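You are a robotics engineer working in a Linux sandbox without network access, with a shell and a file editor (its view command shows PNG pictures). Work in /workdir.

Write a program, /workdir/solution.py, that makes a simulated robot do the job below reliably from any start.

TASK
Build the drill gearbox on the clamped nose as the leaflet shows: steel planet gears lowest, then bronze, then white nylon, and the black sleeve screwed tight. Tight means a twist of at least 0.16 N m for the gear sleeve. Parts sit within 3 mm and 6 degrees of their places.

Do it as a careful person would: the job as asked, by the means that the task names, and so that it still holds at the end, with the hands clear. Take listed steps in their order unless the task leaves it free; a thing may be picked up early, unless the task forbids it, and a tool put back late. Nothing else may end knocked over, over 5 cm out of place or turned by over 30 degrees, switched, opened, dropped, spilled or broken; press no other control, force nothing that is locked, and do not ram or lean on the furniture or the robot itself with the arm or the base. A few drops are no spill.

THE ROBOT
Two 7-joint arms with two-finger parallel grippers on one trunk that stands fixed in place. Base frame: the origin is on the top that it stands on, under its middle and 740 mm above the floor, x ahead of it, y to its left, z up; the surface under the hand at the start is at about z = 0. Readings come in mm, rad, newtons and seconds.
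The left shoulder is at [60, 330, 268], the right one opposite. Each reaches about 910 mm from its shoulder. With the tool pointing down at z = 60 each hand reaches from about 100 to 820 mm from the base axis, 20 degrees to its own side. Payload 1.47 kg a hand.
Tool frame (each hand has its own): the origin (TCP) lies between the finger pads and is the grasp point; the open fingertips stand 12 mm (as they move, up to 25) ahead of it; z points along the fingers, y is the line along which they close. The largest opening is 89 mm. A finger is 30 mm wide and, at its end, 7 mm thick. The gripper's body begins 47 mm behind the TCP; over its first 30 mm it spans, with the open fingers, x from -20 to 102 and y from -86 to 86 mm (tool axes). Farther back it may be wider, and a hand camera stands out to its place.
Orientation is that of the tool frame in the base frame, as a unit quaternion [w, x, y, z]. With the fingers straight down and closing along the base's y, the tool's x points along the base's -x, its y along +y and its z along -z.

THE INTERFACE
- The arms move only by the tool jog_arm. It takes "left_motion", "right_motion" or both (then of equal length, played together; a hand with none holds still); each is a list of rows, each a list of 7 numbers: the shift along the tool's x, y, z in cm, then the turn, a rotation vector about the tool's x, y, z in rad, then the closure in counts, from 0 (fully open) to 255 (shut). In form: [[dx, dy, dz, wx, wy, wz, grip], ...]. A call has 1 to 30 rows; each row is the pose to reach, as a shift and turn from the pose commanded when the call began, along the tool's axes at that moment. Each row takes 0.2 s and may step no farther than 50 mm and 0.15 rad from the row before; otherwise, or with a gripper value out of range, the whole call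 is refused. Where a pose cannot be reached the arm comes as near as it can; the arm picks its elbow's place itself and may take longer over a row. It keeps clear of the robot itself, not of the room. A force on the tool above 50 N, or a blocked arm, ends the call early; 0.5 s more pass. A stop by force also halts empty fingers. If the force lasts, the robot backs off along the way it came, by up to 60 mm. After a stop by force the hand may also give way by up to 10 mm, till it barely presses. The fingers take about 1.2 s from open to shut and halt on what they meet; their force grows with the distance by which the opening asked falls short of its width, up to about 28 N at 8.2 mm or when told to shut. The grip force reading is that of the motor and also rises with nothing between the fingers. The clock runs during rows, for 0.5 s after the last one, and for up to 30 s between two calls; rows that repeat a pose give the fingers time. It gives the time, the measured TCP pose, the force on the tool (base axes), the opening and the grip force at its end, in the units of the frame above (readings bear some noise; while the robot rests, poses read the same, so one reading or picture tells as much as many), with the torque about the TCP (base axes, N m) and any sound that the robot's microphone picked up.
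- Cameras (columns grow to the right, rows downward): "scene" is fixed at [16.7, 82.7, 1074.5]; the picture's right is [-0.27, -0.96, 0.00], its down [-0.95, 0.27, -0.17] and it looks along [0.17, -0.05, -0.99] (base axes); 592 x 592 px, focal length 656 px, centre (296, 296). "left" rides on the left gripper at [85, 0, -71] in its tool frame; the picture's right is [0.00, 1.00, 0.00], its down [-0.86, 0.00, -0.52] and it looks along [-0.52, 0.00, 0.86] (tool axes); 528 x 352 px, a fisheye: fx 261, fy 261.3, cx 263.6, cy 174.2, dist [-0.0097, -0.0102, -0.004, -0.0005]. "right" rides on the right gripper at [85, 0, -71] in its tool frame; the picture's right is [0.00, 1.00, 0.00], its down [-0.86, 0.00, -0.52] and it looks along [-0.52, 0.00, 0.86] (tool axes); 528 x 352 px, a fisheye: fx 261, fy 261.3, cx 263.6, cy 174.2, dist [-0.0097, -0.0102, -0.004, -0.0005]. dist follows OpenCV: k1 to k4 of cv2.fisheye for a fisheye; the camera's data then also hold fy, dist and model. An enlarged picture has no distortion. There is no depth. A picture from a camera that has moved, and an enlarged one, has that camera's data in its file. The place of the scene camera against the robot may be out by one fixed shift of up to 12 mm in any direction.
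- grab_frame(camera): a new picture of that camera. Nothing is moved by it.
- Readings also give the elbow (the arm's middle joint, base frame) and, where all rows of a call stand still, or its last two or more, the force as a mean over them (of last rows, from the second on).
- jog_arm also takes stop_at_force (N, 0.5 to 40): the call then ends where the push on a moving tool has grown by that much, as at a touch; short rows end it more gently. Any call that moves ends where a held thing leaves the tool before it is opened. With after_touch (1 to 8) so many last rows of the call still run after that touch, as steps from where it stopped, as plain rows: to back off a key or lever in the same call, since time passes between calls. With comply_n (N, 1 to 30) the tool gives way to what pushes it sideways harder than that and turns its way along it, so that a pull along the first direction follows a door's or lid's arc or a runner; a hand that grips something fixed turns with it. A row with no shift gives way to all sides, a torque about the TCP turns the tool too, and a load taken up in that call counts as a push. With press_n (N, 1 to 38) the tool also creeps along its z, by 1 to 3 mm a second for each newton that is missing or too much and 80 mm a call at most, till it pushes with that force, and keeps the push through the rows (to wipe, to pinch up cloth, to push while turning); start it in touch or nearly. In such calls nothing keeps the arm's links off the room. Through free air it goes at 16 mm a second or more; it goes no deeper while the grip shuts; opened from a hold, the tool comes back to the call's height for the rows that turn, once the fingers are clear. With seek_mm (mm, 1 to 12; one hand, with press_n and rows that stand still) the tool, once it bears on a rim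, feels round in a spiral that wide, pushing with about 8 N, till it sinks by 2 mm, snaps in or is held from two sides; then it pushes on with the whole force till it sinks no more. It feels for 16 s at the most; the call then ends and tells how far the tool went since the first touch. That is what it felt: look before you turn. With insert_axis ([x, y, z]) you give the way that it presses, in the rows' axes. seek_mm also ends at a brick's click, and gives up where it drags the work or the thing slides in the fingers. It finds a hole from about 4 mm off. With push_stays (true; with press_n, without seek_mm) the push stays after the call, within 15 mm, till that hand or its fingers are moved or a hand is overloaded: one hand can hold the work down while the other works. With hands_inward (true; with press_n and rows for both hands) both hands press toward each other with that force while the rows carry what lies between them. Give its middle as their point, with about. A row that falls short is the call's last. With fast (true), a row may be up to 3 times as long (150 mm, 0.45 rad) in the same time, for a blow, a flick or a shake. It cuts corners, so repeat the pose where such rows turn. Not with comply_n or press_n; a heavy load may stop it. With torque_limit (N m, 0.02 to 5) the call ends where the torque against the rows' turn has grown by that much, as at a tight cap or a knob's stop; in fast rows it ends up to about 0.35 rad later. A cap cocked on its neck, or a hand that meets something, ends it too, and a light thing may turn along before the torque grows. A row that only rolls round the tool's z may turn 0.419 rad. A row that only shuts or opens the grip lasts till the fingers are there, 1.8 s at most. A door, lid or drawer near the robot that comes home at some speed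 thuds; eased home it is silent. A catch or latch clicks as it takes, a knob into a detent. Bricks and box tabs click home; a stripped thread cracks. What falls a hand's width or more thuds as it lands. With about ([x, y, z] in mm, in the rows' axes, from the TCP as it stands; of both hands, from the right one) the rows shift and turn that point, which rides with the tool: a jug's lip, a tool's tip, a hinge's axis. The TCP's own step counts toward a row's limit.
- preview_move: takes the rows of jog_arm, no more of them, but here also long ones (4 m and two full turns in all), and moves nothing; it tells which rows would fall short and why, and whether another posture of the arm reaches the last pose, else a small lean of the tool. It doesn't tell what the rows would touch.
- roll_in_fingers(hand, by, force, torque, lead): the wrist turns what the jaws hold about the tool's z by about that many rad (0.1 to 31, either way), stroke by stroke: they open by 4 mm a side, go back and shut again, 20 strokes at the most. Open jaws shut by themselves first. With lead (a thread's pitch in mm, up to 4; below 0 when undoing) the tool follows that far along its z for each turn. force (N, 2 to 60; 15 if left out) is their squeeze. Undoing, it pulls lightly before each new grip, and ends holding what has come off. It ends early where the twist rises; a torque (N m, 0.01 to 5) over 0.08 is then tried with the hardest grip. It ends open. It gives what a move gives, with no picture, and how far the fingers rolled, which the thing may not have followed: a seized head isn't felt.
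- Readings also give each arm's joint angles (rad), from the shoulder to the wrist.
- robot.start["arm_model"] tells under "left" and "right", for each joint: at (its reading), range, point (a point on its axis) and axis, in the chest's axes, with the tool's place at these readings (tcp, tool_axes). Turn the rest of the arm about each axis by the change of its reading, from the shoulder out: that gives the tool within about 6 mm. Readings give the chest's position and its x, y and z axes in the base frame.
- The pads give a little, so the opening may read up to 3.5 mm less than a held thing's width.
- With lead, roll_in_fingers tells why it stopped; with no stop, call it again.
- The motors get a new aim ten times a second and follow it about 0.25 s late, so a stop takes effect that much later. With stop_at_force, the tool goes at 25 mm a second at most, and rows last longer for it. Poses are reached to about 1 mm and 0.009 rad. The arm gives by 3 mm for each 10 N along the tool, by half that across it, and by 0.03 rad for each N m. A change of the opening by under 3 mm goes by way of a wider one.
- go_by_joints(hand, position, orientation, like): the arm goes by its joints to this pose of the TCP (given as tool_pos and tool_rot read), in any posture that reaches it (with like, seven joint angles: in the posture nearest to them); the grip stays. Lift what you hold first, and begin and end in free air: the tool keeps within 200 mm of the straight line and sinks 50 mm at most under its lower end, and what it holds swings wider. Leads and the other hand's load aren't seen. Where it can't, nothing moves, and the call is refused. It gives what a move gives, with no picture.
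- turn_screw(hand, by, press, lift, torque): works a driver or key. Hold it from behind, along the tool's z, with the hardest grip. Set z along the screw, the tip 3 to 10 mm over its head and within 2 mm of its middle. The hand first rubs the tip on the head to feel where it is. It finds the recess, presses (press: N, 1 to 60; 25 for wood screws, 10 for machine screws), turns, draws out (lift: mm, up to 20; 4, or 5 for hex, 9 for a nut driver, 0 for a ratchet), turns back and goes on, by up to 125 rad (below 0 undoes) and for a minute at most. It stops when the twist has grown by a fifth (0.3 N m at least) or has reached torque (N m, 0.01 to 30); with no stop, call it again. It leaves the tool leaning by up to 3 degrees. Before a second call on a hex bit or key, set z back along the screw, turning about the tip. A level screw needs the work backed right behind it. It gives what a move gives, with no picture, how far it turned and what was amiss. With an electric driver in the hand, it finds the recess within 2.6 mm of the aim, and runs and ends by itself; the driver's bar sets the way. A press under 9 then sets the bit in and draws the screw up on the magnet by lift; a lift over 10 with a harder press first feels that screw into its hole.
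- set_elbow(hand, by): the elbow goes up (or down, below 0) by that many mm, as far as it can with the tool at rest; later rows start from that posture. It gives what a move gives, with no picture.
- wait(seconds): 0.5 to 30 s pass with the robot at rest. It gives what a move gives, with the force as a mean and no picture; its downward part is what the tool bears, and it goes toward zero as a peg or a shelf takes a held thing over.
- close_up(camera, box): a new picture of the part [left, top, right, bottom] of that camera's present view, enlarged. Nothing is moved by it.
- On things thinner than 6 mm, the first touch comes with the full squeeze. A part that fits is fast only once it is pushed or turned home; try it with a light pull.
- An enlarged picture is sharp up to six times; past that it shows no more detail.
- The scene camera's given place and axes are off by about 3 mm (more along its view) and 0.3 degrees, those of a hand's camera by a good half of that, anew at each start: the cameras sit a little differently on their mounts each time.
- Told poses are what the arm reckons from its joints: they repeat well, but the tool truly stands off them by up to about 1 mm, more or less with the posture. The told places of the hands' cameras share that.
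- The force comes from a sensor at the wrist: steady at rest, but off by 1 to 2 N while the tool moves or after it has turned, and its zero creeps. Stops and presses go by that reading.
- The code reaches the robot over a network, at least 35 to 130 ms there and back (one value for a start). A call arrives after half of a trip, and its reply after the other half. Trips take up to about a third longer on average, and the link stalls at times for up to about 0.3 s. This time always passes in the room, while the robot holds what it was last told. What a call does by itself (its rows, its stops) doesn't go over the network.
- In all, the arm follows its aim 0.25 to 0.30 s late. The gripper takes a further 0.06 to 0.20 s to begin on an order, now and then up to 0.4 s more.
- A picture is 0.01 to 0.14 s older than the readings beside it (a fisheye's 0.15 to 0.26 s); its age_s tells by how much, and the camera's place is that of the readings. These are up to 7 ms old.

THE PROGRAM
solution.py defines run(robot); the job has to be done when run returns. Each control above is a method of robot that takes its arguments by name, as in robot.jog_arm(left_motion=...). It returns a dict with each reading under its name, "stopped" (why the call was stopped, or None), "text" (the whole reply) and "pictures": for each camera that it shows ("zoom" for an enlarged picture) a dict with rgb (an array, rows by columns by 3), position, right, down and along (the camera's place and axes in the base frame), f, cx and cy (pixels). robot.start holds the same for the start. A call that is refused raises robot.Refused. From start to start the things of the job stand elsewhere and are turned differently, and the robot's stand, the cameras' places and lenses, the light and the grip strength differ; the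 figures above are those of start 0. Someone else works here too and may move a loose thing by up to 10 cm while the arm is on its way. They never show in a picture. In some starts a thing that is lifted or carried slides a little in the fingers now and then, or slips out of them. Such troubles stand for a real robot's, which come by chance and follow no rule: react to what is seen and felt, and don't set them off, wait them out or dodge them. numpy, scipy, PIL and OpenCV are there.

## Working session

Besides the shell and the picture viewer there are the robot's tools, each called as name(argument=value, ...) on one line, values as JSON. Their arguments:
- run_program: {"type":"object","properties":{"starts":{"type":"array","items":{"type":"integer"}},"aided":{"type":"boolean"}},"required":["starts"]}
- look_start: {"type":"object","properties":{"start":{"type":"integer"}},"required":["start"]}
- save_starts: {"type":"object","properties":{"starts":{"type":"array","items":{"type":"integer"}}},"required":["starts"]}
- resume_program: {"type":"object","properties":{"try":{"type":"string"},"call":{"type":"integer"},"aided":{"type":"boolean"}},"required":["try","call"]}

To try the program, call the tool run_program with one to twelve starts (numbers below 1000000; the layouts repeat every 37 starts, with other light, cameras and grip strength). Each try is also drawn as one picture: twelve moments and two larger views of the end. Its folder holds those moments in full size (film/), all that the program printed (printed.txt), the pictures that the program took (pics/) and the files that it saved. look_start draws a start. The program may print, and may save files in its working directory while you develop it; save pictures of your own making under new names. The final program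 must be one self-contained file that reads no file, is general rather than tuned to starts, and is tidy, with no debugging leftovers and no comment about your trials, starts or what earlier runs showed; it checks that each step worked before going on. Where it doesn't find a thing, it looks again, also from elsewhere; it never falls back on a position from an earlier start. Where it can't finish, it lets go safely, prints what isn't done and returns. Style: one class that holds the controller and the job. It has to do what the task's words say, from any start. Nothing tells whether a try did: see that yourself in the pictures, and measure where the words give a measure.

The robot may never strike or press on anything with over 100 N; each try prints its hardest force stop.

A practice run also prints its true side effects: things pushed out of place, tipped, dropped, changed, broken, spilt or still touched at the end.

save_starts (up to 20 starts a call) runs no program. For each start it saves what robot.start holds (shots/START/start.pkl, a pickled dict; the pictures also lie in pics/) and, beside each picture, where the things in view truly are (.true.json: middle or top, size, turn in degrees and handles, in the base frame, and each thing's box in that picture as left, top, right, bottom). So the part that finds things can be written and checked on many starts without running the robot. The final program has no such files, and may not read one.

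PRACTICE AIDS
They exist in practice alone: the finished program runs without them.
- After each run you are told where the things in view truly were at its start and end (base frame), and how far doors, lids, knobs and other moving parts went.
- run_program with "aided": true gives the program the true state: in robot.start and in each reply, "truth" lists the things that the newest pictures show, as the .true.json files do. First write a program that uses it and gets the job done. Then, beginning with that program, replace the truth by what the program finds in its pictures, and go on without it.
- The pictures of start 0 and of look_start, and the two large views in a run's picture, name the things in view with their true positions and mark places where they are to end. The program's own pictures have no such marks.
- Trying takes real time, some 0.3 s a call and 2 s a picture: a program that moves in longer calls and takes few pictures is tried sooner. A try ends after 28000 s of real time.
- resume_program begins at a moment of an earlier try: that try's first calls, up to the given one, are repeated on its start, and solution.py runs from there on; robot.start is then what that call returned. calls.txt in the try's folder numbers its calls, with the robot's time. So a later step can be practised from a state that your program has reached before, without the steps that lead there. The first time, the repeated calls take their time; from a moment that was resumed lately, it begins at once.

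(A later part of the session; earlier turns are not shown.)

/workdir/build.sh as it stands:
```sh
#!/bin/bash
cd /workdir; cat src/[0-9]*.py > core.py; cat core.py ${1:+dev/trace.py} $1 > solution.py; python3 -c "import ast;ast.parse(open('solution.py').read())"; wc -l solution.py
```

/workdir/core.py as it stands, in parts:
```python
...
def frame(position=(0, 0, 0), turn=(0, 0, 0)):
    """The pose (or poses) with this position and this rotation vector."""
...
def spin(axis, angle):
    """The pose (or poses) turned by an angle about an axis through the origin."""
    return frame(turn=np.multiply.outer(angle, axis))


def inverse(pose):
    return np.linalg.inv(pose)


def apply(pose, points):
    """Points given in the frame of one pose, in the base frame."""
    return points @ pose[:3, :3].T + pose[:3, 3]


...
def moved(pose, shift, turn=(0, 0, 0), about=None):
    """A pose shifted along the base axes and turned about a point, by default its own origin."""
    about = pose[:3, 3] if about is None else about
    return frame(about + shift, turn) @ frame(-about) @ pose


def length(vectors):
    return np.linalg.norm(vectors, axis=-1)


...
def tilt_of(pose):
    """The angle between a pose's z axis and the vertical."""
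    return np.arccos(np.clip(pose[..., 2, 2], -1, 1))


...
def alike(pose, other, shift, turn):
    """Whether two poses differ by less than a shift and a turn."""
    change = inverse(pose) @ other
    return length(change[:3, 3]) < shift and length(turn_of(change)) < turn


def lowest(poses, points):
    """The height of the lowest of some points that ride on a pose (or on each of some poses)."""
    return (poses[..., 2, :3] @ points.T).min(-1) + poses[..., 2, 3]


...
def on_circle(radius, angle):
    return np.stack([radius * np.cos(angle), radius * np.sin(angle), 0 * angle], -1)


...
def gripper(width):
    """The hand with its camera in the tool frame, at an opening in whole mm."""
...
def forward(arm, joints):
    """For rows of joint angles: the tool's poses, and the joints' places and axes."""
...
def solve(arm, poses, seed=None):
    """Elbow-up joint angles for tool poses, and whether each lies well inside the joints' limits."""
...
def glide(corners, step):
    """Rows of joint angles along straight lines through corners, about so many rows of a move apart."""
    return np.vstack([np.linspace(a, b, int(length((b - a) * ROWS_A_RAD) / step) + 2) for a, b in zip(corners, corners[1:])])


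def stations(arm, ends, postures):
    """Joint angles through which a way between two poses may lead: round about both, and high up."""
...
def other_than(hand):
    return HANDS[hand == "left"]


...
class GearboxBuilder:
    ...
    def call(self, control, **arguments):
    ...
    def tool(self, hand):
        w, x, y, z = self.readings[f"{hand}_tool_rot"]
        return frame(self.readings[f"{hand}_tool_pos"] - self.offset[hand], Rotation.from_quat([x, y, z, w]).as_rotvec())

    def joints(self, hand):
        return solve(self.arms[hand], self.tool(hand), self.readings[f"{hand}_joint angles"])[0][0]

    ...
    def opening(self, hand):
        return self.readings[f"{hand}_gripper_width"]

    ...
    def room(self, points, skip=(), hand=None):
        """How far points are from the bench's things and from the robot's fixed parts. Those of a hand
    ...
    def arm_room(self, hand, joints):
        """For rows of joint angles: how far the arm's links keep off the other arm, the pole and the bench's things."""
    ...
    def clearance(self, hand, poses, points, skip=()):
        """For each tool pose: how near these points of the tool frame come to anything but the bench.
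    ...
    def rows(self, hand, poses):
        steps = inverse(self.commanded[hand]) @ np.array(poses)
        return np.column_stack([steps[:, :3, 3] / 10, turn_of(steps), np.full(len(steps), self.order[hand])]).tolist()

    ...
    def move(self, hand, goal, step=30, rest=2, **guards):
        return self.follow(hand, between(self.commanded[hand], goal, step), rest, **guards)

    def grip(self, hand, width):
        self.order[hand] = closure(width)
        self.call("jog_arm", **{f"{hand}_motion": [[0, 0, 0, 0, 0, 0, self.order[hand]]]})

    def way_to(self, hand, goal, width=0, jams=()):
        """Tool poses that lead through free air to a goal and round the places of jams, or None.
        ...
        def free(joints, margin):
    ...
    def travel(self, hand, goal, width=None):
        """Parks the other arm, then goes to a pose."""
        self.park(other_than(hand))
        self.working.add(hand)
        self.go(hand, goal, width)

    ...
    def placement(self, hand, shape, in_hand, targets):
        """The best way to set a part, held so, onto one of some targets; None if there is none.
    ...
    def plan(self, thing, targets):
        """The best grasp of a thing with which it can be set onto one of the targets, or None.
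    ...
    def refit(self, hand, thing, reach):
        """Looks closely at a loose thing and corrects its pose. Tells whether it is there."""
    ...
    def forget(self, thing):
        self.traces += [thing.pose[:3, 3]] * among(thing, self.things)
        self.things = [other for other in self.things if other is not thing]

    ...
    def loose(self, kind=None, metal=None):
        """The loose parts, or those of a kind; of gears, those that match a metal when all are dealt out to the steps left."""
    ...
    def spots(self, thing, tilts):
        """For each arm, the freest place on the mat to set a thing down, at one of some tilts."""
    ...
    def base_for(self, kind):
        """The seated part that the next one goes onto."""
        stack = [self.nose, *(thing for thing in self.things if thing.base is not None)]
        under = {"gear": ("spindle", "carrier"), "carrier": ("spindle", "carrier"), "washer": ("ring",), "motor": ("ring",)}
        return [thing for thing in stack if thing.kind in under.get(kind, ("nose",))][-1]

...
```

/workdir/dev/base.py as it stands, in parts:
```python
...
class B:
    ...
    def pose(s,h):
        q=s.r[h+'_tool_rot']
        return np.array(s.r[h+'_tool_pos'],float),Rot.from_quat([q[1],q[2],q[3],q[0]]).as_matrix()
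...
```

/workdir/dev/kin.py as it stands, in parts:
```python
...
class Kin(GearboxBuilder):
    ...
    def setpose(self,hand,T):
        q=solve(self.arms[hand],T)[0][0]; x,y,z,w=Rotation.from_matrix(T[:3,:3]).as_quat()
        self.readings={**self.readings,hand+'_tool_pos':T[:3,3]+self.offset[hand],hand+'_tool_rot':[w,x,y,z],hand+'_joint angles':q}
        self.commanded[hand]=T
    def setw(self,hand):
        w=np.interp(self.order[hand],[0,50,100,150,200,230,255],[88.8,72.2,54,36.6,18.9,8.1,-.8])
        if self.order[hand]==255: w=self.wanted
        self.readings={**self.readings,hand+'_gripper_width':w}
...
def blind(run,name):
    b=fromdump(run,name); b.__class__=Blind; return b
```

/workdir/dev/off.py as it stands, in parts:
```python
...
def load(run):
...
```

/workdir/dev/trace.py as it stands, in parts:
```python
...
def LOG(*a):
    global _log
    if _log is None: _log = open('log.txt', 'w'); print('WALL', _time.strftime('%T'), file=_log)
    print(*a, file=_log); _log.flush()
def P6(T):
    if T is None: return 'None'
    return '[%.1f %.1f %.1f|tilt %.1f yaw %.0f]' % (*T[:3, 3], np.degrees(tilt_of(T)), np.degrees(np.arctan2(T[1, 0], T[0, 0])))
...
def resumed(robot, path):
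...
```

View /tmp/o.png

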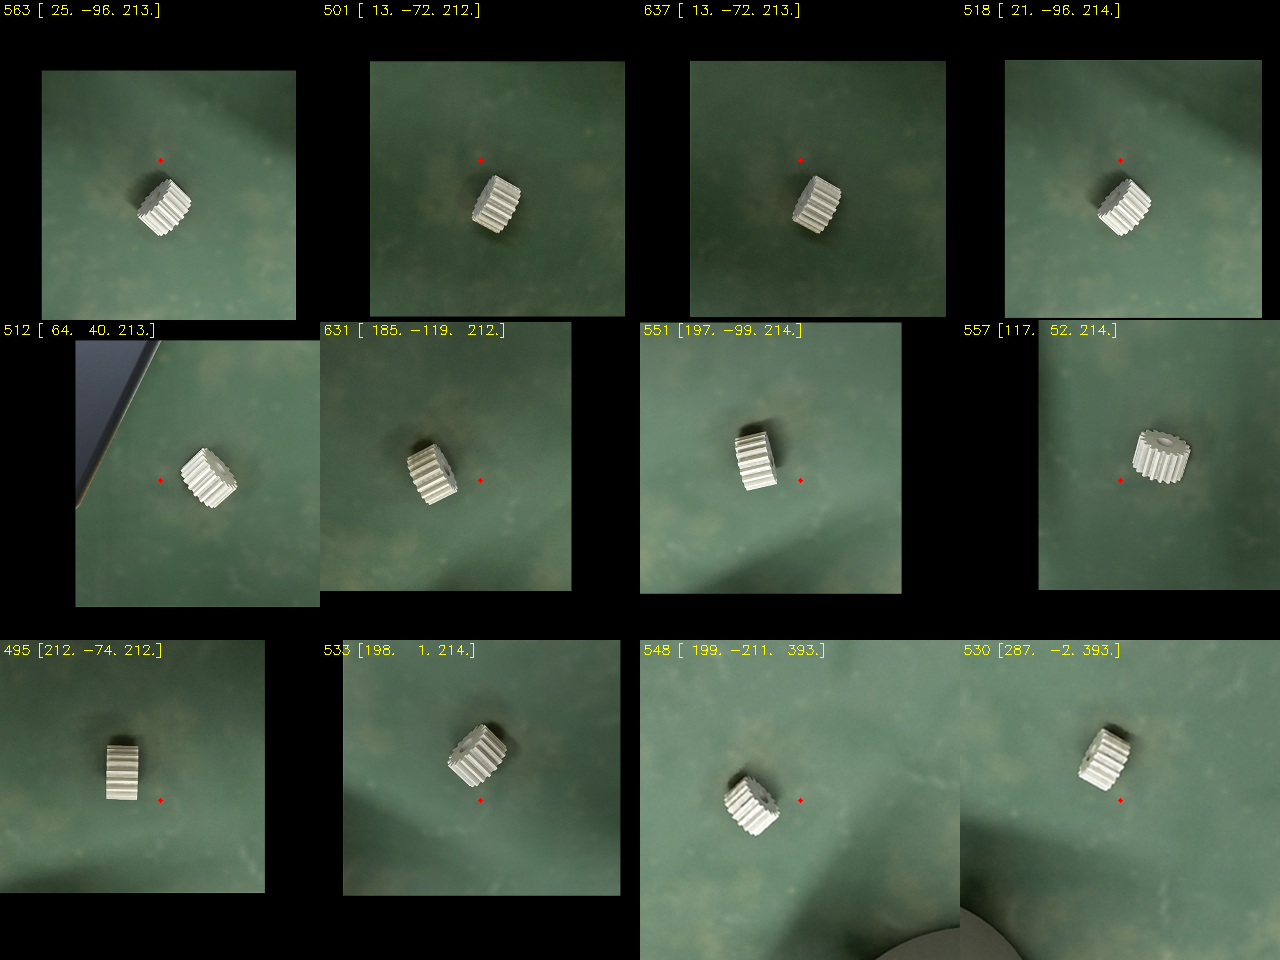

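```bash
cd /workdir && f=runs/044_start10/log.txt; n=$(grep -n "DUMP s09" $f | cut -d: -f1 | head -1); sed -n "$((n+1)),$((n+26))p" $f | cut -c1-250; grep -n "^SHAPES" -B8 src/2_shapes.py | head -24; grep -n '"gear": part' -A8 src/2_shapes.py; grep DUMP runs/044_start16/log.txt | tail -1; cat > dev/x1.py <<'E'
from kin import *
b=blind('044_start16','s11')
print([(t.kind,t.pose[:3,3].round(0).tolist()) for t in b.things if t.base is None])
g=b.loose('gear')[0]
g.pose=frame([111.5,-50.2,6.7])@spin(Z,np.radians(77))@spin(Y,np.pi/2)
print(b.plan(g,b.spots(g,(0,.3,.55))))
print(b.plan(g,b.spots(g,(np.pi/2,))))
E
./py x1.py
```

```text
STEP ('gear', 'nylon') 
plan gear [236.4 283.3 0.1|tilt 0.4 yaw 10] 0.8s ('right', 'cost 0.50', '[241.9 284.8 28.7|tilt 0.4 yaw -165]', 23.0)
  #475 prev r n15 0.6s [220.5 80.7 147.7|tilt 0.4 yaw 144] F [-0.2, 0.4, -0.1] Tz -0.01 w 43.6 0.1 q3 0.31 q6 0.86 ['ok']
  #476 jog_ r n18 1.7s [242.1 285.1 64.2|tilt 0.6 yaw -165] F [-0.8, 0.5, -0.7] Tz -0.01 w 23.6 0.1 q3 0.28 q6 0.97 
  #478 prev r n9 0.7s [242.1 285.1 64.2|tilt 0.6 yaw -165] F [-0.8, 0.5, -0.7] Tz -0.01 w 23.6 0.1 q3 0.28 q6 0.97 ['ok']
  #479 jog_ r n12 1.1s [241.9 284.5 64.1|tilt 0.3 yaw -165] F [-0.8, 0.2, -0.6] Tz -0.01 w 23.6 0.1 q3 0.29 q6 0.98 
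refit gear [236.4 283.3 0.1|tilt 0.4 yaw 10] -> [235.4 283.7 0.1|tilt 0.2 yaw 10] 0.96
plan gear [235.4 283.7 0.1|tilt 0.2 yaw 10] 0.6s ('right', 'cost 0.50', '[241.1 285.2 28.7|tilt 0.2 yaw -165]', 23.0)
  #481 jog_ r n2 0.7s [241.4 285.2 40.4|tilt 0.3 yaw -165] F [-0.9, 0.7, -0.3] Tz -0.01 w 23.6 0.1 q3 0.25 q6 0.93 
  #482 jog_ r n4 0.6s [241.5 285.5 29.3|tilt 0.3 yaw -165] F [0.0, -0.2, -0.2] Tz 0.01 w 23.6 0.0 q3 0.25 q6 0.91 
  #483 jog_ r n1 0.6s [241.5 285.5 29.4|tilt 0.3 yaw -165] F [-0.1, -0.3, 0.0] Tz 0.0 w 13.2 27.9 q3 0.25 q6 0.91 
  #484 jog_ r n5 1.1s [240.9 284.8 74.8|tilt 0.3 yaw -165] F [0.1, -0.5, -0.3] Tz 0.0 w 13.2 27.7 q3 0.27 q6 1.00 
SETBACK there is no free way for the hand
SETBACK there is no free way for the hand
SETBACK there is no free way for the hand
SETBACK there is no free way for the hand
SETBACK there is no free way for the hand
SETBACK there is no free way for the hand
SETBACK there is no free way for the hand
SETBACK there is no free way for the hand
SETBACK there is no free way for the hand
SETBACK there is no free way for the hand
SETBACK there is no free way for the hand
SETBACK there is no free way for the hand
took 30 total 842 clock 889 {'preview_move': 67, 'jog_arm': 308, 'close_up': 78}
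  #485 jog_ r n21 9.0s [241.0 285.3 29.0|tilt 0.3 yaw -165] F [0.0, 0.5, 0.9] Tz 0.0 w 13.2 27.9 q3 0.26 q6 0.91 ['stopped in row 14 : TOUCH']
97-def part(solids, width, hold, bite, entry, enough, dip=0.0, **facts):
98-    """A part, upright on its underside. The fingers close on it to width, at the level hold, with their
99-    tips bite beyond that, and dip more unless they touch down first. It meets its mate entry above
100-    its seat, and may be let go enough above it."""
101-    return make_shape(solids, width=width, hold=hold, bite=bite, entry=entry, enough=enough, dip=dip, **facts)
102-
103-
104-PINS = on_circle(13.27, compass(3))
105:SHAPES = {
106:    "gear": part([tube(7.96, 0, 9, hole=2.7, teeth=18, edges="tT")], 14, 6.8, 3.6, 8.6, 5.5, folds=18, low=True,
107-                 rough=make_shape([tube(7.2, 0, 9, hole=2.7, edges="tbsTB")])),
108-    "carrier": part([tube(6, 0, 9.6, edges="b"), *plate(9.6, 12.9)], 38, 11.3, 4, 9, 5.5, folds=3,
109-                    rough=make_shape([tube(6, 0, 9.6, edges="b"), tube(19, 9.6, 12.6)])),
110-    "spindle": part([tube(6, 0, 40, edges="bs"), *plate(40, 44.4)], 38, 42, 6, 40, 32, folds=3,
111-                    rough=make_shape([tube(6, 0, 40, edges="bs"), tube(19, 40, 44.1)])),
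112-    "ring": part([tube(24.65, 0, 41.2, hole=20.5, edges="bsB"), tube(24.6, 41.2, 43, hole=22.95, edges="tT")], 49, 33, 10, 40, 3),
113-    "washer": part([tube(22, 0, 1.2, hole=8, edges="tT")], 44, 0.6, -2, 2, 7.5, dip=5.4),
114-    "motor": part([tube(6, 0, 10, edges=""), tube(24.6, 10, 13, edges="bs"), tube(23.5, 13, 14, edges="t"),
DUMP s11 438
[('leaflet', [472.0, 40.0, 0.0]), ('leaflet', [480.0, -536.0, 0.0]), ('tray', [244.0, -392.0, 0.0]), ('nose', [219.0, -21.0, 0.0]), ('clamp', [220.0, -21.0, 0.0]), ('block', [300.0, -172.0, 0.0]), ('sleeve', [380.0, 262.0, 0.0]), ('motor', [116.0, -187.0, 0.0]), ('washer', [299.0, -171.0, 27.0]), ('ring', [363.0, 159.0, 0.0]), ('gear', [58.0, -47.0, 0.0])]
None
None
```

```bash
cd /workdir && cat > dev/x1.py <<'E'
from kin import *
import sys
b=blind('044_start16','s11')
g=b.loose('gear')[0]
g.pose=frame([111.5,-50.2,6.7])@spin(Z,np.radians(77))@spin(Y,np.pi/2)
old=b.try_grasp
def tg(hand,thing,tool,joints):
    r=old(hand,thing,tool,joints)
    pts=gripper(19).coarse; c=b.room(apply(tool,pts),[thing],hand)
    print(hand,tool[:3,3].round(0),'lean %.0f'%np.degrees(np.pi-tilt_of(tool)),'z',tool[:3,2].round(2),'x',tool[:3,0].round(2),'gap %.1f'%c.min(),pts[c.argmin()].round(0),bool(r)) if tool[2,1]**2<.01 and hand=='left' else 0
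    return r
b.try_grasp=tg
print(b.plan(g,b.spots(g,(np.pi/2,))))
E
./py x1.py | head -50; cat > dev/x2.py <<'E'
from kin import *
b=blind('044_start10','s09')
g=[t for t in b.loose('gear') if abs(t.pose[1,3]-283)<5][0]
seats=b.seats('gear',b.base_for('gear'))
T=frame([240.9,284.8,74.8])@spin(Z,np.radians(-165))@spin(X,np.pi)
b.setpose('right',T); g.in_hand=inverse(moved(T,-Z*45.4))@g.pose; b.forget(g); b.load['right']=g; b.order['right']=255; b.wanted=14; b.setw('right')
for q3 in (0,.27):
    q=solve(b.arms['right'],T)[0][0]; q[2]=q3; q,ok=solve(b.arms['right'],T,q); print(q.round(2),ok); b.readings={**b.readings,'right_joint angles':q[0]}
    w=b.placement('right',g.shape,g.in_hand,seats); goal=moved(w.tool,Z*w.target.hover)
    print('arm_room',b.arm_room('right',q),b.clearance('right',T,gripper(14).coarse),solve(b.arms['right'],goal)[0].round(2))
    way=b.way_to('right',goal); print(way and len(way))
E
./py x2.py
```

```text
left [113. -44.  28.] lean 0 z [ 0.  0. -1.] x [-0.22 -0.97  0.  ] gap -9.8 [-22.  52. -64.] False
left [114. -38.  28.] lean 0 z [ 0.  0. -1.] x [-0.22 -0.97  0.  ] gap -8.4 [-22.  52. -64.] False
left [112. -49.  28.] lean 0 z [ 0.  0. -1.] x [-0.22 -0.97  0.  ] gap -11.1 [-22.  52. -64.] False
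left [115. -35.  28.] lean 0 z [ 0.  0. -1.] x [-0.22 -0.97  0.  ] gap -7.9 [-22.  52. -64.] False
left [111. -52.  28.] lean 0 z [ 0.  0. -1.] x [-0.22 -0.97  0.  ] gap -11.7 [-22.  52. -64.] False
left [116. -32.  28.] lean 0 z [ 0.  0. -1.] x [-0.22 -0.97  0.  ] gap -7.2 [-22.  52. -64.] False
left [110. -55.  28.] lean 0 z [ 0.  0. -1.] x [-0.22 -0.97  0.  ] gap -11.3 [-24.  52. -64.] False
left [113. -44.  28.] lean 0 z [ 0. -0. -1.] x [0.22 0.97 0.  ] gap -9.8 [ 22. -52. -64.] False
left [114. -38.  28.] lean 0 z [ 0. -0. -1.] x [0.22 0.97 0.  ] gap -8.4 [ 22. -52. -64.] False
left [112. -49.  28.] lean 0 z [ 0. -0. -1.] x [0.22 0.97 0.  ] gap -11.1 [ 22. -52. -64.] False
left [114. -41.  30.] lean 15 z [ 0.06  0.25 -0.97] x [-0.22 -0.94 -0.26] gap -8.2 [-24.  52. -64.] False
left [115. -35.  28.] lean 0 z [ 0. -0. -1.] x [0.22 0.97 0.  ] gap -7.9 [ 22. -52. -64.] False
left [111. -52.  28.] lean 0 z [ 0. -0. -1.] x [0.22 0.97 0.  ] gap -11.7 [ 22. -52. -64.] False
left [114. -38.  31.] lean 15 z [ 0.06  0.25 -0.97] x [-0.22 -0.94 -0.26] gap -11.0 [-24.  52. -64.] False
left [116. -32.  28.] lean 0 z [ 0. -0. -1.] x [0.22 0.97 0.  ] gap -7.2 [ 22. -52. -64.] False
left [110. -55.  28.] lean 0 z [ 0. -0. -1.] x [0.22 0.97 0.  ] gap -11.3 [ 24. -52. -64.] False
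left [113. -44.  31.] lean 30 z [ 0.11  0.49 -0.87] x [-0.19 -0.84 -0.5 ] gap -11.4 [  39.  -16. -250.] False
left [111. -51.  30.] lean 45 z [ 0.16  0.69 -0.71] x [-0.16 -0.69 -0.71] gap -16.5 [  16.  -39. -250.] False
left [112. -48.  28.] lean 0 z [-0.  0. -1.] x [-0.22 -0.97 -0.  ] gap -10.8 [-22.  52. -64.] False
left [113. -42.  28.] lean 0 z [-0.  0. -1.] x [-0.22 -0.97 -0.  ] gap -9.5 [-22.  52. -64.] False
left [111. -54.  28.] lean 0 z [-0.  0. -1.] x [-0.22 -0.97 -0.  ] gap -11.6 [-24.  52. -64.] False
left [114. -40.  28.] lean 0 z [-0.  0. -1.] x [-0.22 -0.97 -0.  ] gap -8.9 [-22.  52. -64.] False
left [110. -56.  28.] lean 0 z [-0.  0. -1.] x [-0.22 -0.97 -0.  ] gap -9.7 [-24.  52. -64.] False
left [115. -37.  28.] lean 0 z [-0.  0. -1.] x [-0.22 -0.97 -0.  ] gap -8.2 [-22.  52. -64.] False
left [109. -59.  28.] lean 0 z [-0.  0. -1.] x [-0.22 -0.97 -0.  ] gap -6.8 [-24.  52. -64.] False
left [113. -46.  30.] lean 15 z [ 0.06  0.25 -0.97] x [-0.22 -0.94 -0.26] gap -3.7 [-24.  52. -64.] False
left [112. -48.  28.] lean 0 z [ 0.  0. -1.] x [0.22 0.97 0.  ] gap -10.8 [ 22. -52. -64.] False
left [113. -43.  31.] lean 15 z [ 0.06  0.25 -0.97] x [-0.22 -0.94 -0.26] gap -6.5 [-24.  52. -64.] False
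left [113. -42.  28.] lean 0 z [ 0.  0. -1.] x [0.22 0.97 0.  ] gap -9.5 [ 22. -52. -64.] False
left [111. -54.  28.] lean 0 z [ 0.  0. -1.] x [0.22 0.97 0.  ] gap -11.6 [ 24. -52. -64.] False
left [114. -40.  28.] lean 0 z [ 0.  0. -1.] x [0.22 0.97 0.  ] gap -8.9 [ 22. -52. -64.] False
left [110. -56.  28.] lean 0 z [ 0.  0. -1.] x [0.22 0.97 0.  ] gap -9.7 [ 24. -52. -64.] False
left [112. -49.  31.] lean 30 z [ 0.11  0.49 -0.87] x [-0.19 -0.84 -0.5 ] gap -15.6 [  39.  -16. -250.] False
left [115. -37.  28.] lean 0 z [ 0.  0. -1.] x [0.22 0.97 0.  ] gap -8.2 [ 22. -52. -64.] False
left [109. -59.  28.] lean 0 z [ 0.  0. -1.] x [0.22 0.97 0.  ] gap -6.8 [ 24. -52. -64.] False
left [110. -55.  30.] lean 45 z [ 0.16  0.69 -0.71] x [-0.16 -0.69 -0.71] gap -19.1 [  16.  -39. -250.] False
None
[[ 1.28  0.75  0.    1.42  0.    0.98 -2.12]] [ True]
arm_room [3.98] [-2.69] [[ 1.17 -0.03  0.    2.33  0.01  0.83 -1.03]]
19
[[ 1.09  0.76  0.27  1.41 -0.22  1.   -2.  ]] [ True]
arm_room [7.64] [-2.69] [[ 1.17 -0.03  0.    2.33  0.01  0.83 -1.03]]
None
```

```bash
cd /workdir && cat >> dev/x2.py <<'E'
arm=b.arms['right']; pts=gripper(14).coarse
c=b.room(apply(T,pts),(), 'right'); print('worst',pts[c.argmin()],apply(T,pts)[c.argmin()],c.min())
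post=np.array([b.joints('right'),solve(arm,goal)[0][0]])
J=glide(post,0.4); P=forward(arm,J)[0]
print(np.column_stack([P[:,:3,3],b.clearance('right',P,pts),b.arm_room('right',J),lowest(P,pts)]).round(1)[:14])
st=stations(arm,np.array([b.tool('right'),goal]),post); print(len(st))
print(b.parked['left'][[0,5,11,17,23]].round(0), b.sides)
E
./py x2.py | tail -24; cat > dev/x3.py <<'E'
from kin import *
b=blind('044_start20','s07'); O=np.array([78.,-330,0])
for deg,lam,d in ((43,5,58),(43,10,33),(43,13,14),(43,16,0),(90,5,70),(90,10,54),(90,13,35),(90,16,17),(90,20,0),(10,10,28),(10,13,10),(43,30,0),(43,45,0)):
    a,l=np.radians(deg),np.radians(lam)
    R = spin(Z, a) @ spin(Y, l) @ spin(X, np.pi); T=moved(R, O + on_circle(66 + d, np.array(a)) + Z * (0.9 + 30 * np.sin(l)) - apply(R, np.array([-15, 0, 25.3])))
    q,ok=solve(b.arms['right'],T); pl=forward(b.arms['right'],q)[1][0]
    print(deg,lam,d,q.round(2),ok,'wrist-shoulder %.0f'%length(pl[5]-pl[1]), 'j7-sh %.0f'%length(pl[6]-pl[1]))
E
./py x3.py
```

```text
[[ 1.09  0.76  0.27  1.41 -0.22  1.   -2.  ]] [ True]
arm_room [7.64] [-2.69] [[ 1.17 -0.03  0.    2.33  0.01  0.83 -1.03]]
None
worst [  80.    7. -126.] [161.81 270.86 200.8 ] -2.6860937754120044
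[[240.9 284.8  74.8  -2.7   7.6  49.4]
 [240.5 280.8  77.7  -4.7   7.   52.3]
 [240.1 276.6  80.6  -6.6   6.6  55.1]
 [239.8 272.4  83.4  -8.2   6.4  57.9]
 [239.6 268.1  86.2  -9.6   6.3  60.6]
 [239.4 263.6  89.  -10.8   6.5  63.3]
 [239.2 259.1  91.7 -12.3   6.8  65.9]
 [239.1 254.5  94.3 -13.7   7.4  68.5]
 [238.9 249.8  96.9 -14.9   8.2  71.1]
 [238.9 245.1  99.4 -15.9   9.2  73.6]
 [238.8 240.2 101.9 -16.7  10.3  76. ]
 [238.7 235.3 104.3 -17.3  11.7  78.4]
 [238.7 230.3 106.7 -17.7  13.3  80.7]
 [238.7 225.2 109.  -17.8  15.2  83. ]]
109
[[ 81. 296. 268.]
 [ 39. 364. 268.]
 [ 60. 330. 268.]
 [-20. 281. 546.]
 [ 11. 320. 562.]] [np.float64(-341.4748433950745), np.float64(512.6223456447005)]
43 5 58 [[ 0.68 -0.72  0.    3.28 -0.01  0.67 -0.06]] [False] wrist-shoulder 101 j7-sh 191
43 10 33 [[ 0.68 -0.76  0.    3.28 -0.02  0.81 -0.06]] [False] wrist-shoulder 101 j7-sh 182
43 13 14 [[ 0.67 -0.82  0.    3.29 -0.02  0.9  -0.06]] [False] wrist-shoulder 97 j7-sh 174
43 16 0 [[ 0.67 -0.83  0.    3.29 -0.03  0.96 -0.06]] [False] wrist-shoulder 98 j7-sh 171
90 5 70 [[ 1.46 -0.72  0.    3.28 -0.01  0.67 -0.09]] [False] wrist-shoulder 101 j7-sh 190
90 10 54 [[ 1.47 -0.69  0.    3.25 -0.03  0.76 -0.08]] [False] wrist-shoulder 109 j7-sh 190
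90 13 35 [[ 1.46 -0.74  0.    3.26 -0.03  0.85 -0.08]] [False] wrist-shoulder 105 j7-sh 182
90 16 17 [[ 1.46 -0.78  0.    3.27 -0.04  0.93 -0.09]] [False] wrist-shoulder 102 j7-sh 174
90 20 0 [[ 1.46 -0.76  0.    3.26 -0.05  0.99 -0.08]] [False] wrist-shoulder 105 j7-sh 171
10 10 28 [[ 0.16 -0.77  0.    3.28 -0.    0.81 -0.02]] [False] wrist-shoulder 100 j7-sh 182
10 13 10 [[ 0.15 -0.82  0.    3.29 -0.01  0.9  -0.02]] [False] wrist-shoulder 97 j7-sh 174
43 30 0 [[ 0.69 -0.35  0.    3.06 -0.04  0.95 -0.03]] [ True] wrist-shoulder 163 j7-sh 210
43 45 0 [[ 0.7  -0.    0.    2.84 -0.04  1.09 -0.02]] [ True] wrist-shoulder 229 j7-sh 251
```

```bash
cd /workdir && cat >> dev/x2.py <<'E'
import core
def sw(nodes, free):
    ok=free(nodes[2:]); print('free nodes',ok.sum(),'of',len(ok), 'first half',ok[:44].sum())
    P=forward(arm,nodes)[0]
    for k in range(2,46): 
        L=glide(nodes[[0,k]],0.4); f=free(L); PP=forward(arm,L)[0]
        if ok[k-2] or k<20: print(k,(P[k,:3,3]-P[0,:3,3]).round(0),ok[k-2],f.all(),'clr %.1f arm %.1f'%(b.clearance('right',PP,pts).min(),b.arm_room('right',L).min()))
    raise SystemExit
core.shortest_way=sw
import kin; 
GearboxBuilder.way_to.__globals__['shortest_way']=sw
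b.way_to('right',goal)
E
./py x2.py | tail -32
```

```text
[[ 81. 296. 268.]
 [ 39. 364. 268.]
 [ 60. 330. 268.]
 [-20. 281. 546.]
 [ 11. 320. 562.]] [np.float64(-341.4748433950745), np.float64(512.6223456447005)]
free nodes 69 of 109 first half 8
2 [ 0.  0. 45.] False False clr -33.5 arm 7.0
3 [ 0.  0. 45.] False False clr -33.5 arm 7.0
4 [ 0.  0. 45.] False False clr -33.5 arm 7.0
5 [45.  0.  4.] False False clr -2.7 arm 7.6
6 [32. 32.  4.] False False clr -2.7 arm 7.6
7 [ 0. 45.  4.] False False clr -7.4 arm 1.7
8 [-32.  32.   4.] False False clr -33.4 arm -27.4
9 [-45.   0.   4.] False False clr -36.7 arm -37.0
10 [-32. -32.   4.] False False clr -26.9 arm -17.6
11 [  0. -45.   4.] False False clr -2.7 arm 7.6
12 [ 32. -32.   4.] False False clr -2.7 arm 7.6
13 [29.  0. 35.] False False clr -5.6 arm 7.6
14 [20. 20. 35.] False False clr -14.5 arm 7.6
15 [ 0. 29. 35.] False False clr -29.8 arm 5.0
16 [-20.  20.  35.] False False clr -42.7 arm -14.7
17 [-29.   0.  35.] False False clr -44.5 arm -21.1
18 [-20. -20.  35.] False False clr -30.1 arm -9.6
19 [  0. -29.  35.] False False clr -14.8 arm 7.6
30 [70.  0. 85.] True False clr -5.2 arm 7.6
36 [ 50. -50.  85.] True False clr -5.7 arm 7.6
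40 [ -14. -221.  114.] True False clr -27.1 arm 6.8
41 [ -13. -221.  114.] True False clr -27.0 arm 6.8
42 [ -13. -221.  114.] True False clr -27.1 arm 6.8
43 [  31. -221.   73.] True False clr -7.4 arm 7.6
44 [  18. -189.   73.] True False clr -12.5 arm 7.6
45 [ -14. -176.   73.] True False clr -24.2 arm 5.1
```

```bash
cd /workdir && cat > dev/p1.py <<'E'


def run(robot):
    b = resumed(robot, '044_start20/s07')
    for h in ('left', 'right'):
        s = -1 if h == 'left' else 1
        axis = np.array([60., 330 * s, 0])
        b.travel(h, frame([230, 170 * s, 200]) @ spin(Z, -0.9 * s) @ spin(X, np.pi), 19)
        o = other_than(h); q = b.readings[o + '_joint angles']; ax = forward(b.arms[o], np.array([q]))[2][0, 1]
        LOG('PROBE', h, 'other q', q, 'j2 axis at %.0f' % np.degrees(np.arctan2(ax[1], ax[0])))
        for deg in range(-10, 131, 14):
            out = []
            for lam in (5, 14):
                a, l = np.radians(-s * deg), np.radians(lam)
                def tool(r, up=0):
                    R = spin(Z, a) @ spin(Y, l) @ spin(X, np.pi)
                    p = apply(R, np.array([-42, 0, -240.]))
                    T = moved(R, axis + on_circle(r, np.array(a)) - p * [1, 1, 0])
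                    return moved(T, Z * (29 + up))
                rs = list(np.linspace(165, 81, 29))
                way = [tool(200, 60)] + [tool(r) for r in rs]
                text = b.call('preview_move', **{h + '_motion': b.rows(h, way)})['text']
                m = re.findall(r"row (\d+): ([^;]*); short by ([\d.]+) mm and ([\d.]+) rad", text)
                out.append((lam, m and (round(([200] + rs)[int(m[0][0]) - 1] + float(m[0][2])), m[0][1][-10:])))
            LOG('PROBE  ', -s * deg, out)
E
./build.sh dev/p1.py
```

```text
2011 solution.py
```

resume_program(try="044_start20", call=295)

```text
start 20: the program ran to its end; ended at 504 s after 56 calls; force stops 0; side effects: none; picture: runs/047_start20/film.png
truly, at the start (base frame, mm): output spindle middle [139.0, -197.0, 27.0], turned -111.0 degrees; steel planet gear middle [108.0, -171.0, 5.0], turned 108.0 degrees; steel planet gear middle [301.0, -129.0, 5.0], turned -160.0 degrees; steel planet gear middle [332.0, 105.0, 5.0], turned -174.0 degrees; planet carrier middle [375.0, -182.0, 11.0], turned 159.0 degrees; bronze planet gear middle [230.0, 188.0, 5.0], turned 167.0 degrees; bronze planet gear middle [94.0, -15.0, 5.0], turned 25.0 degrees; bronze planet gear middle [130.0, -281.0, 5.0], turned 96.0 degrees; planet carrier middle [349.0, -364.0, 11.0], turned 166.0 degrees; nylon planet gear middle [328.0, -80.0, 5.0], turned -8.0 degrees; nylon planet gear middle [160.0, -59.0, 5.0], turned -49.0 degrees; nylon planet gear middle [354.0, 44.0, 5.0], turned -113.0 degrees; ring gear middle [257.0, -14.0, 22.0], turned -119.0 degrees; thrust washer middle [266.0, -243.0, 27.0], turned 94.0 degrees; drill motor middle [442.0, -253.0, 21.0], turned 102.0 degrees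; gear sleeve middle [133.0, 128.0, 29.0], turned -64.0 degrees
truly, at the end (base frame, mm): output spindle middle [220.0, -120.0, 49.0], turned -89.0 degrees; steel planet gear middle [208.0, -114.0, 71.0], turned 11.0 degrees; steel planet gear middle [231.0, -114.0, 71.0], turned 31.0 degrees; planet carrier middle [220.0, -121.0, 78.0], turned 137.0 degrees; bronze planet gear middle [210.0, -111.0, 84.0], turned 75.0 degrees; bronze planet gear middle [217.0, -133.0, 84.0], turned 108.0 degrees; bronze planet gear middle [130.0, -281.0, 5.0], turned 96.0 degrees; nylon planet gear middle [328.0, -80.0, 5.0], turned -8.0 degrees; nylon planet gear middle [160.0, -59.0, 5.0], turned -49.0 degrees; nylon planet gear middle [354.0, 44.0, 5.0], turned -113.0 degrees; ring gear middle [257.0, -14.0, 22.0], turned -119.0 degrees; thrust washer middle [266.0, -243.0, 27.0], turned 94.0 degrees; drill motor middle [442.0, -253.0, 21.0], turned 102.0 degrees; gear sleeve middle [133.0, 128.0, 29.0], turned -64.0 degrees; link plate middle [145.0, 610.0, 7.0], turned -86.0 degrees; battery shell middle [150.0, 775.0, 27.0], turned -90.0 degrees
```

```bash
cd /workdir && ./build.sh dev/full.py; grep "PROBE\|ERR" runs/047_start20/log.txt | cut -c1-200; tail -3 runs/047_start20/printed.txt
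```

```text
1986 solution.py
PROBE left other q [0.182, -0.545, -0.871, 2.046, -0.407, 1.473, 0.382] j2 axis at 100
PROBE   -10 [(5, (222, ' stretched')), (14, (220, ' stretched'))]
PROBE   4 [(5, (101, "bot's body")), (14, (125, "bot's body"))]
PROBE   18 [(5, (99, "bot's body")), (14, (123, "bot's body"))]
PROBE   32 [(5, (97, "bot's body")), (14, (122, "bot's body"))]
PROBE   46 [(5, (95, "bot's body")), (14, (119, "bot's body"))]
PROBE   60 [(5, (95, ' other arm')), (14, (116, "bot's body"))]
PROBE   74 [(5, (116, ' other arm')), (14, (119, ' other arm'))]
PROBE   88 [(5, (130, ' other arm')), (14, (133, ' other arm'))]
PROBE   102 [(5, (223, "bot's body")), (14, (224, "bot's body"))]
PROBE   116 [(5, (338, ' other arm')), (14, (337, ' other arm'))]
PROBE   130 [(5, (408, ' other arm')), (14, (388, ' other arm'))]
PROBE right other q [-0.595, -0.319, -0.3, 2.066, -0.094, 1.384, 0.084] j2 axis at 124
PROBE   10 [(5, (223, ' stretched')), (14, (221, ' stretched'))]
PROBE   -4 [(5, (99, "bot's body")), (14, (123, ' other arm'))]
PROBE   -18 [(5, (99, ' other arm')), (14, (123, ' other arm'))]
PROBE   -32 [(5, (122, ' other arm')), (14, (123, ' other arm'))]
PROBE   -46 [(5, (131, ' other arm')), (14, (134, ' other arm'))]
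PROBE   -60 [(5, (133, ' other arm')), (14, (136, ' other arm'))]
PROBE   -74 [(5, (131, ' other arm')), (14, (129, ' other arm'))]
PROBE   -88 [(5, (117, ' other arm')), (14, (117, "bot's body"))]
PROBE   -102 [(5, (219, "bot's body")), (14, (222, "bot's body"))]
PROBE   -116 [(5, (405, ' other arm')), (14, (401, ' other arm'))]
PROBE   -130 [(5, (469, ' other arm')), (14, (448, ' other arm'))]
```

```bash
cd /workdir; cat > dev/p1.py <<'E'


def run(robot):
    b = resumed(robot, '044_start20/s07'); h = 'left'
    g = [t for t in b.loose('gear') if t.pose[1, 3] < -250][0]
    def tool(at, deg, lam, u, floor=0.3):
        l = np.radians(lam)
        return frame([*at[:2], (15 - u) * np.sin(l) + floor]) @ spin(Z, np.radians(deg)) @ spin(Y, l) @ spin(X, np.pi) @ frame([-u, 0, -25.3])
    def nip(deg, lam, u, shift, lift):
        T = tool(g.pose[:3, 3], deg, lam, u)
        if not alike(b.tool(h), T @ frame(-Z * 45), 60, 0.5):
            b.travel(h, moved(T @ frame(-Z * 45), on_circle(45, np.radians(np.array(deg))) + Z * 20), 20)
        b.move(h, T @ frame(-Z * 45), rest=3); b.refit(h, g, 9)
        T = tool(g.pose[:3, 3], deg, lam, u)
        b.move(h, T @ frame(-Z * 15), rest=1)
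        s = b.move(h, T @ frame(Z * 2), step=3, rest=1, stop_at_force=4)
        LOG('PROBE down', (inverse(T) @ b.tool(h))[:3, 3], (s or '')[:30], 'overlap %.1f' % (9 - (15 - u) * np.sin(np.radians(lam))))
        b.grip(h, -1); w = [b.opening(h)]
        low = b.commanded[h]
        b.move(h, moved(low, Z * 1 + shift), step=6, stop_at_force=8); w += [b.opening(h)]
        if lift:
            b.move(h, moved(low, Z * lift + shift), step=15); w += [b.opening(h)]
            b.move(h, moved(low, Z * 1 + shift), step=15); w += [b.opening(h)]
        b.grip(h, 20); b.move(h, b.commanded[h] @ frame(-Z * 45), rest=3)
        g.pose = moved(g.pose, shift); ok = b.refit(h, g, 12)
        LOG('PROBE widths', w, ok, P6(g.pose))
    nip(43, 14.5, -9.5, on_circle(30, np.radians(np.array(70))), 0)
    nip(70, 15, -10, on_circle(10, np.radians(np.array(90))), 30)
    nip(70, 20, -6, on_circle(10, np.radians(np.array(90))), 30)
    nip(70, 20, -8.5, on_circle(10, np.radians(np.array(90))), 30)
    nip(70, 20, -11, on_circle(10, np.radians(np.array(90))), 30)
E
./build.sh dev/p1.py
```

```text
2017 solution.py
```

resume_program(try="044_start20", call=295)

```text
start 20: the program ran to its end; ended at 594 s after 59 calls; force stops 0; side effects: none; picture: runs/048_start20/film.png
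truly, at the start (base frame, mm): output spindle middle [139.0, -197.0, 27.0], turned -111.0 degrees; steel planet gear middle [108.0, -171.0, 5.0], turned 108.0 degrees; steel planet gear middle [301.0, -129.0, 5.0], turned -160.0 degrees; steel planet gear middle [332.0, 105.0, 5.0], turned -174.0 degrees; planet carrier middle [375.0, -182.0, 11.0], turned 159.0 degrees; bronze planet gear middle [230.0, 188.0, 5.0], turned 167.0 degrees; bronze planet gear middle [94.0, -15.0, 5.0], turned 25.0 degrees; bronze planet gear middle [130.0, -281.0, 5.0], turned 96.0 degrees; planet carrier middle [349.0, -364.0, 11.0], turned 166.0 degrees; nylon planet gear middle [328.0, -80.0, 5.0], turned -8.0 degrees; nylon planet gear middle [160.0, -59.0, 5.0], turned -49.0 degrees; nylon planet gear middle [354.0, 44.0, 5.0], turned -113.0 degrees; ring gear middle [257.0, -14.0, 22.0], turned -119.0 degrees; thrust washer middle [266.0, -243.0, 27.0], turned 94.0 degrees; drill motor middle [442.0, -253.0, 21.0], turned 102.0 degrees; gear sleeve middle [133.0, 128.0, 29.0], turned -64.0 degrees
truly, at the end (base frame, mm): output spindle middle [220.0, -120.0, 49.0], turned -89.0 degrees; planet carrier middle [220.0, -121.0, 78.0], turned 137.0 degrees; planet carrier middle [345.0, -382.0, 11.0], turned -159.0 degrees; nylon planet gear middle [160.0, -59.0, 5.0], turned -49.0 degrees; ring gear middle [257.0, -14.0, 22.0], turned -119.0 degrees; thrust washer middle [247.0, -261.0, 27.0], turned 89.0 degrees; drill motor middle [442.0, -253.0, 21.0], turned 102.0 degrees; gear sleeve middle [133.0, 128.0, 29.0], turned -64.0 degrees; wooden parts board middle [245.0, -301.0, 28.0], turned -91.0 degrees; thumb nut middle [200.0, -624.0, 139.0], turned -90.0 degrees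; thumb nut middle [200.0, -696.0, 139.0], turned -90.0 degrees; end bracket middle [200.0, -660.0, 129.0], turned -90.0 degrees; burnt armature middle [200.0, -660.0, 75.0], turned 90.0 degrees; new armature middle [210.0, -815.0, 70.0], turned 90.0 degrees; scrap tray middle [245.0, -495.0, 14.0], turned -90.0 degrees; wooden armature block middle [210.0, -815.0, 14.0], turned -90.0 degrees
```

```bash
cd /workdir && ./build.sh dev/full.py; grep "PROBE\|ERR\|refit\|out of reach" runs/048_start20/log.txt | cut -c1-270; tail -3 runs/048_start20/printed.txt
```

```text
1986 solution.py
refit gear [131.8 -282.7 0.0|tilt 0.3 yaw 3] -> [129.7 -281.3 0.0|tilt 0.1 yaw 3] 0.76
PROBE down [ -4.45  -1.03 -15.84] stopped in row 2 (left hand):  overlap 2.9
refit gear [140.0 -253.1 0.0|tilt 0.1 yaw 3] -> [140.5 -252.4 0.2|tilt 0.0 yaw 8] 0.04
PROBE widths [33.2, 33.2] False [140.0 -253.1 0.0|tilt 0.1 yaw 3]
refit gear [140.0 -253.1 0.0|tilt 0.1 yaw 3] -> [144.9 -260.9 0.2|tilt 0.0 yaw 15] 0.05
PROBE down [ -1.75  -0.16 -11.62] stopped in row 4 (left hand):  overlap 2.5
refit gear [140.0 -243.1 0.0|tilt 0.1 yaw 3] -> [143.2 -230.7 0.5|tilt 3.6 yaw 9] 0.11
PROBE widths [33.2, 33.2, 33.2, 33.2] False [140.0 -243.1 0.0|tilt 0.1 yaw 3]
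refit gear [140.0 -243.1 0.0|tilt 0.1 yaw 3] -> [142.8 -232.2 0.2|tilt 0.0 yaw 13] 0.12
PROBE down [-0.01 -0.67 -5.84] stopped in row 5 (left hand):  overlap 1.8
refit gear [140.0 -233.1 0.0|tilt 0.1 yaw 3] -> [144.2 -232.9 0.3|tilt 0.0 yaw 4] 0.14
PROBE widths [33.2, 33.2, 33.2, 33.2] False [140.0 -233.1 0.0|tilt 0.1 yaw 3]
refit gear [140.0 -233.1 0.0|tilt 0.1 yaw 3] -> [143.7 -232.7 0.2|tilt 0.0 yaw 8] 0.15
PROBE down [-0.28 -0.89  0.21] stopped in row 7 (left hand):  overlap 1.0
refit gear [140.0 -223.1 0.0|tilt 0.1 yaw 3] -> [144.3 -231.3 0.7|tilt 9.0 yaw 1] 0.20
PROBE widths [33.2, 33.2, 33.2, 33.2] False [140.0 -223.1 0.0|tilt 0.1 yaw 3]
refit gear [140.0 -223.1 0.0|tilt 0.1 yaw 3] -> [147.7 -223.4 0.2|tilt 0.0 yaw 20] 0.13
PROBE down [-0.3  -0.09  1.5 ]  overlap 0.1
refit gear [140.0 -213.1 0.0|tilt 0.1 yaw 3] -> [148.7 -221.9 0.4|tilt 0.0 yaw 11] 0.12
PROBE widths [33.2, 33.2, 33.2, 33.2] False [140.0 -213.1 0.0|tilt 0.1 yaw 3]
```

```bash
cd /workdir && sed -n 1,22p runs/048_start20/log.txt | cut -c1-220; ./py v1.py 048_start20 0 20 2>/dev/null; cat dev/v1.py | head -20
```

```text
WALL 09:46:05
  #1 prev r n21 0.2s [216.7 -132.6 138.5|tilt 14.9 yaw 78] F [0.3, -0.1, 0.0] Tz -0.01 w 19.9 0.1 q3 -0.22 q6 1.13 ['ok']
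  #2 jog_ r n24 2.3s [286.2 -647.2 328.1|tilt 0.2 yaw -55] F [0.7, 0.9, -0.1] Tz 0.0 w 19.6 0.1 q3 -0.87 q6 1.48 
  #3 prev l n17 0.4s [287.4 646.6 328.4|tilt 0.3 yaw 55] F [-0.2, -0.2, 0.0] Tz 0.01 w 44.5 0.1 q3 -0.34 q6 1.39 ['ok']
  #4 jog_ l n30 2.7s [241.9 -197.6 134.7|tilt 13.8 yaw 43] F [-0.1, 0.1, 0.2] Tz 0.03 w 20.3 0.1 q3 0.60 q6 0.77 
  #5 jog_ l n6 0.7s [183.7 -233.7 92.0|tilt 14.4 yaw 43] F [-0.4, 0.2, -0.2] Tz 0.02 w 20.3 0.0 q3 0.57 q6 0.68 
  #6 jog_ l n5 1.2s [157.2 -267.9 82.0|tilt 14.5 yaw 43] F [4.5, 0.9, 12.9] Tz 0.06 w 21.7 1.3 q3 0.52 q6 0.66 
refit gear [131.8 -282.7 0.0|tilt 0.3 yaw 3] -> [129.7 -281.3 0.0|tilt 0.1 yaw 3] 0.76
  #8 jog_ l n3 1.3s [141.2 -270.3 46.4|tilt 14.4 yaw 43] F [-1.2, -2.9, 8.6] Tz 0.02 w 33.6 10.8 q3 0.50 q6 0.60 
  #9 jog_ l n7 1.0s [140.1 -270.1 45.0|tilt 14.5 yaw 43] F [-0.8, 0.4, -0.4] Tz 0.02 w 33.2 10.1 q3 0.50 q6 0.61 ['stopped in row 2 : TOUCH']
PROBE down [ -4.45  -1.03 -15.84] stopped in row 2 (left hand):  overlap 2.9
  #10 jog_ l n1 4.2s [140.5 -270.0 45.1|tilt 14.5 yaw 43] F [-1.2, 0.2, -0.3] Tz 0.02 w 33.2 9.2 q3 0.50 q6 0.61 
  #11 jog_ l n8 1.9s [151.0 -242.0 46.9|tilt 14.5 yaw 43] F [0.1, 0.0, 0.1] Tz 0.01 w 33.2 8.0 q3 0.52 q6 0.56 
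  #12 jog_ l n1 2.4s [151.0 -242.0 46.8|tilt 14.5 yaw 43] F [-0.2, 0.0, 0.0] Tz 0.01 w 33.2 7.7 q3 0.52 q6 0.56 
  #13 jog_ l n5 0.8s [159.5 -234.2 89.9|tilt 14.5 yaw 43] F [-0.1, 0.2, 0.0] Tz 0.0 w 33.2 7.5 q3 0.56 q6 0.65 
refit gear [140.0 -253.1 0.0|tilt 0.1 yaw 3] -> [140.5 -252.4 0.2|tilt 0.0 yaw 8] 0.04
PROBE widths [33.2, 33.2] False [140.0 -253.1 0.0|tilt 0.1 yaw 3]
  #15 jog_ l n7 1.1s [148.2 -227.9 72.7|tilt 15.0 yaw 70] F [0.2, 0.2, 0.0] Tz -0.02 w 33.2 7.7 q3 0.40 q6 0.44 
refit gear [140.0 -253.1 0.0|tilt 0.1 yaw 3] -> [144.9 -260.9 0.2|tilt 0.0 yaw 15] 0.05
  #17 jog_ l n3 0.6s [145.5 -235.1 43.7|tilt 15.0 yaw 70] F [0.1, 0.0, 0.3] Tz -0.01 w 33.2 8.1 q3 0.36 q6 0.39 
  #18 jog_ l n7 0.8s [145.8 -236.5 40.3|tilt 14.9 yaw 70] F [0.3, 0.4, 0.1] Tz 0.0 w 33.2 7.7 q3 0.36 q6 0.38 ['stopped in row 4 : TOUCH']
PROBE down [ -1.75  -0.16 -11.62] stopped in row 4 (left hand):  overlap 2.5
[7, 14, 16]
from off import *
V=load(sys.argv[1]); ns=[n for n in V if int(sys.argv[2])<=n<=int(sys.argv[3])]
print(ns)
ims=[cv2.resize(show(V[n],[]),(400,400)) for n in ns[:12]]
while len(ims)%4: ims.append(0*ims[0])
cv2.imwrite('/tmp/o.png',np.vstack([np.hstack(ims[i:i+4]) for i in range(0,len(ims),4)]))
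```

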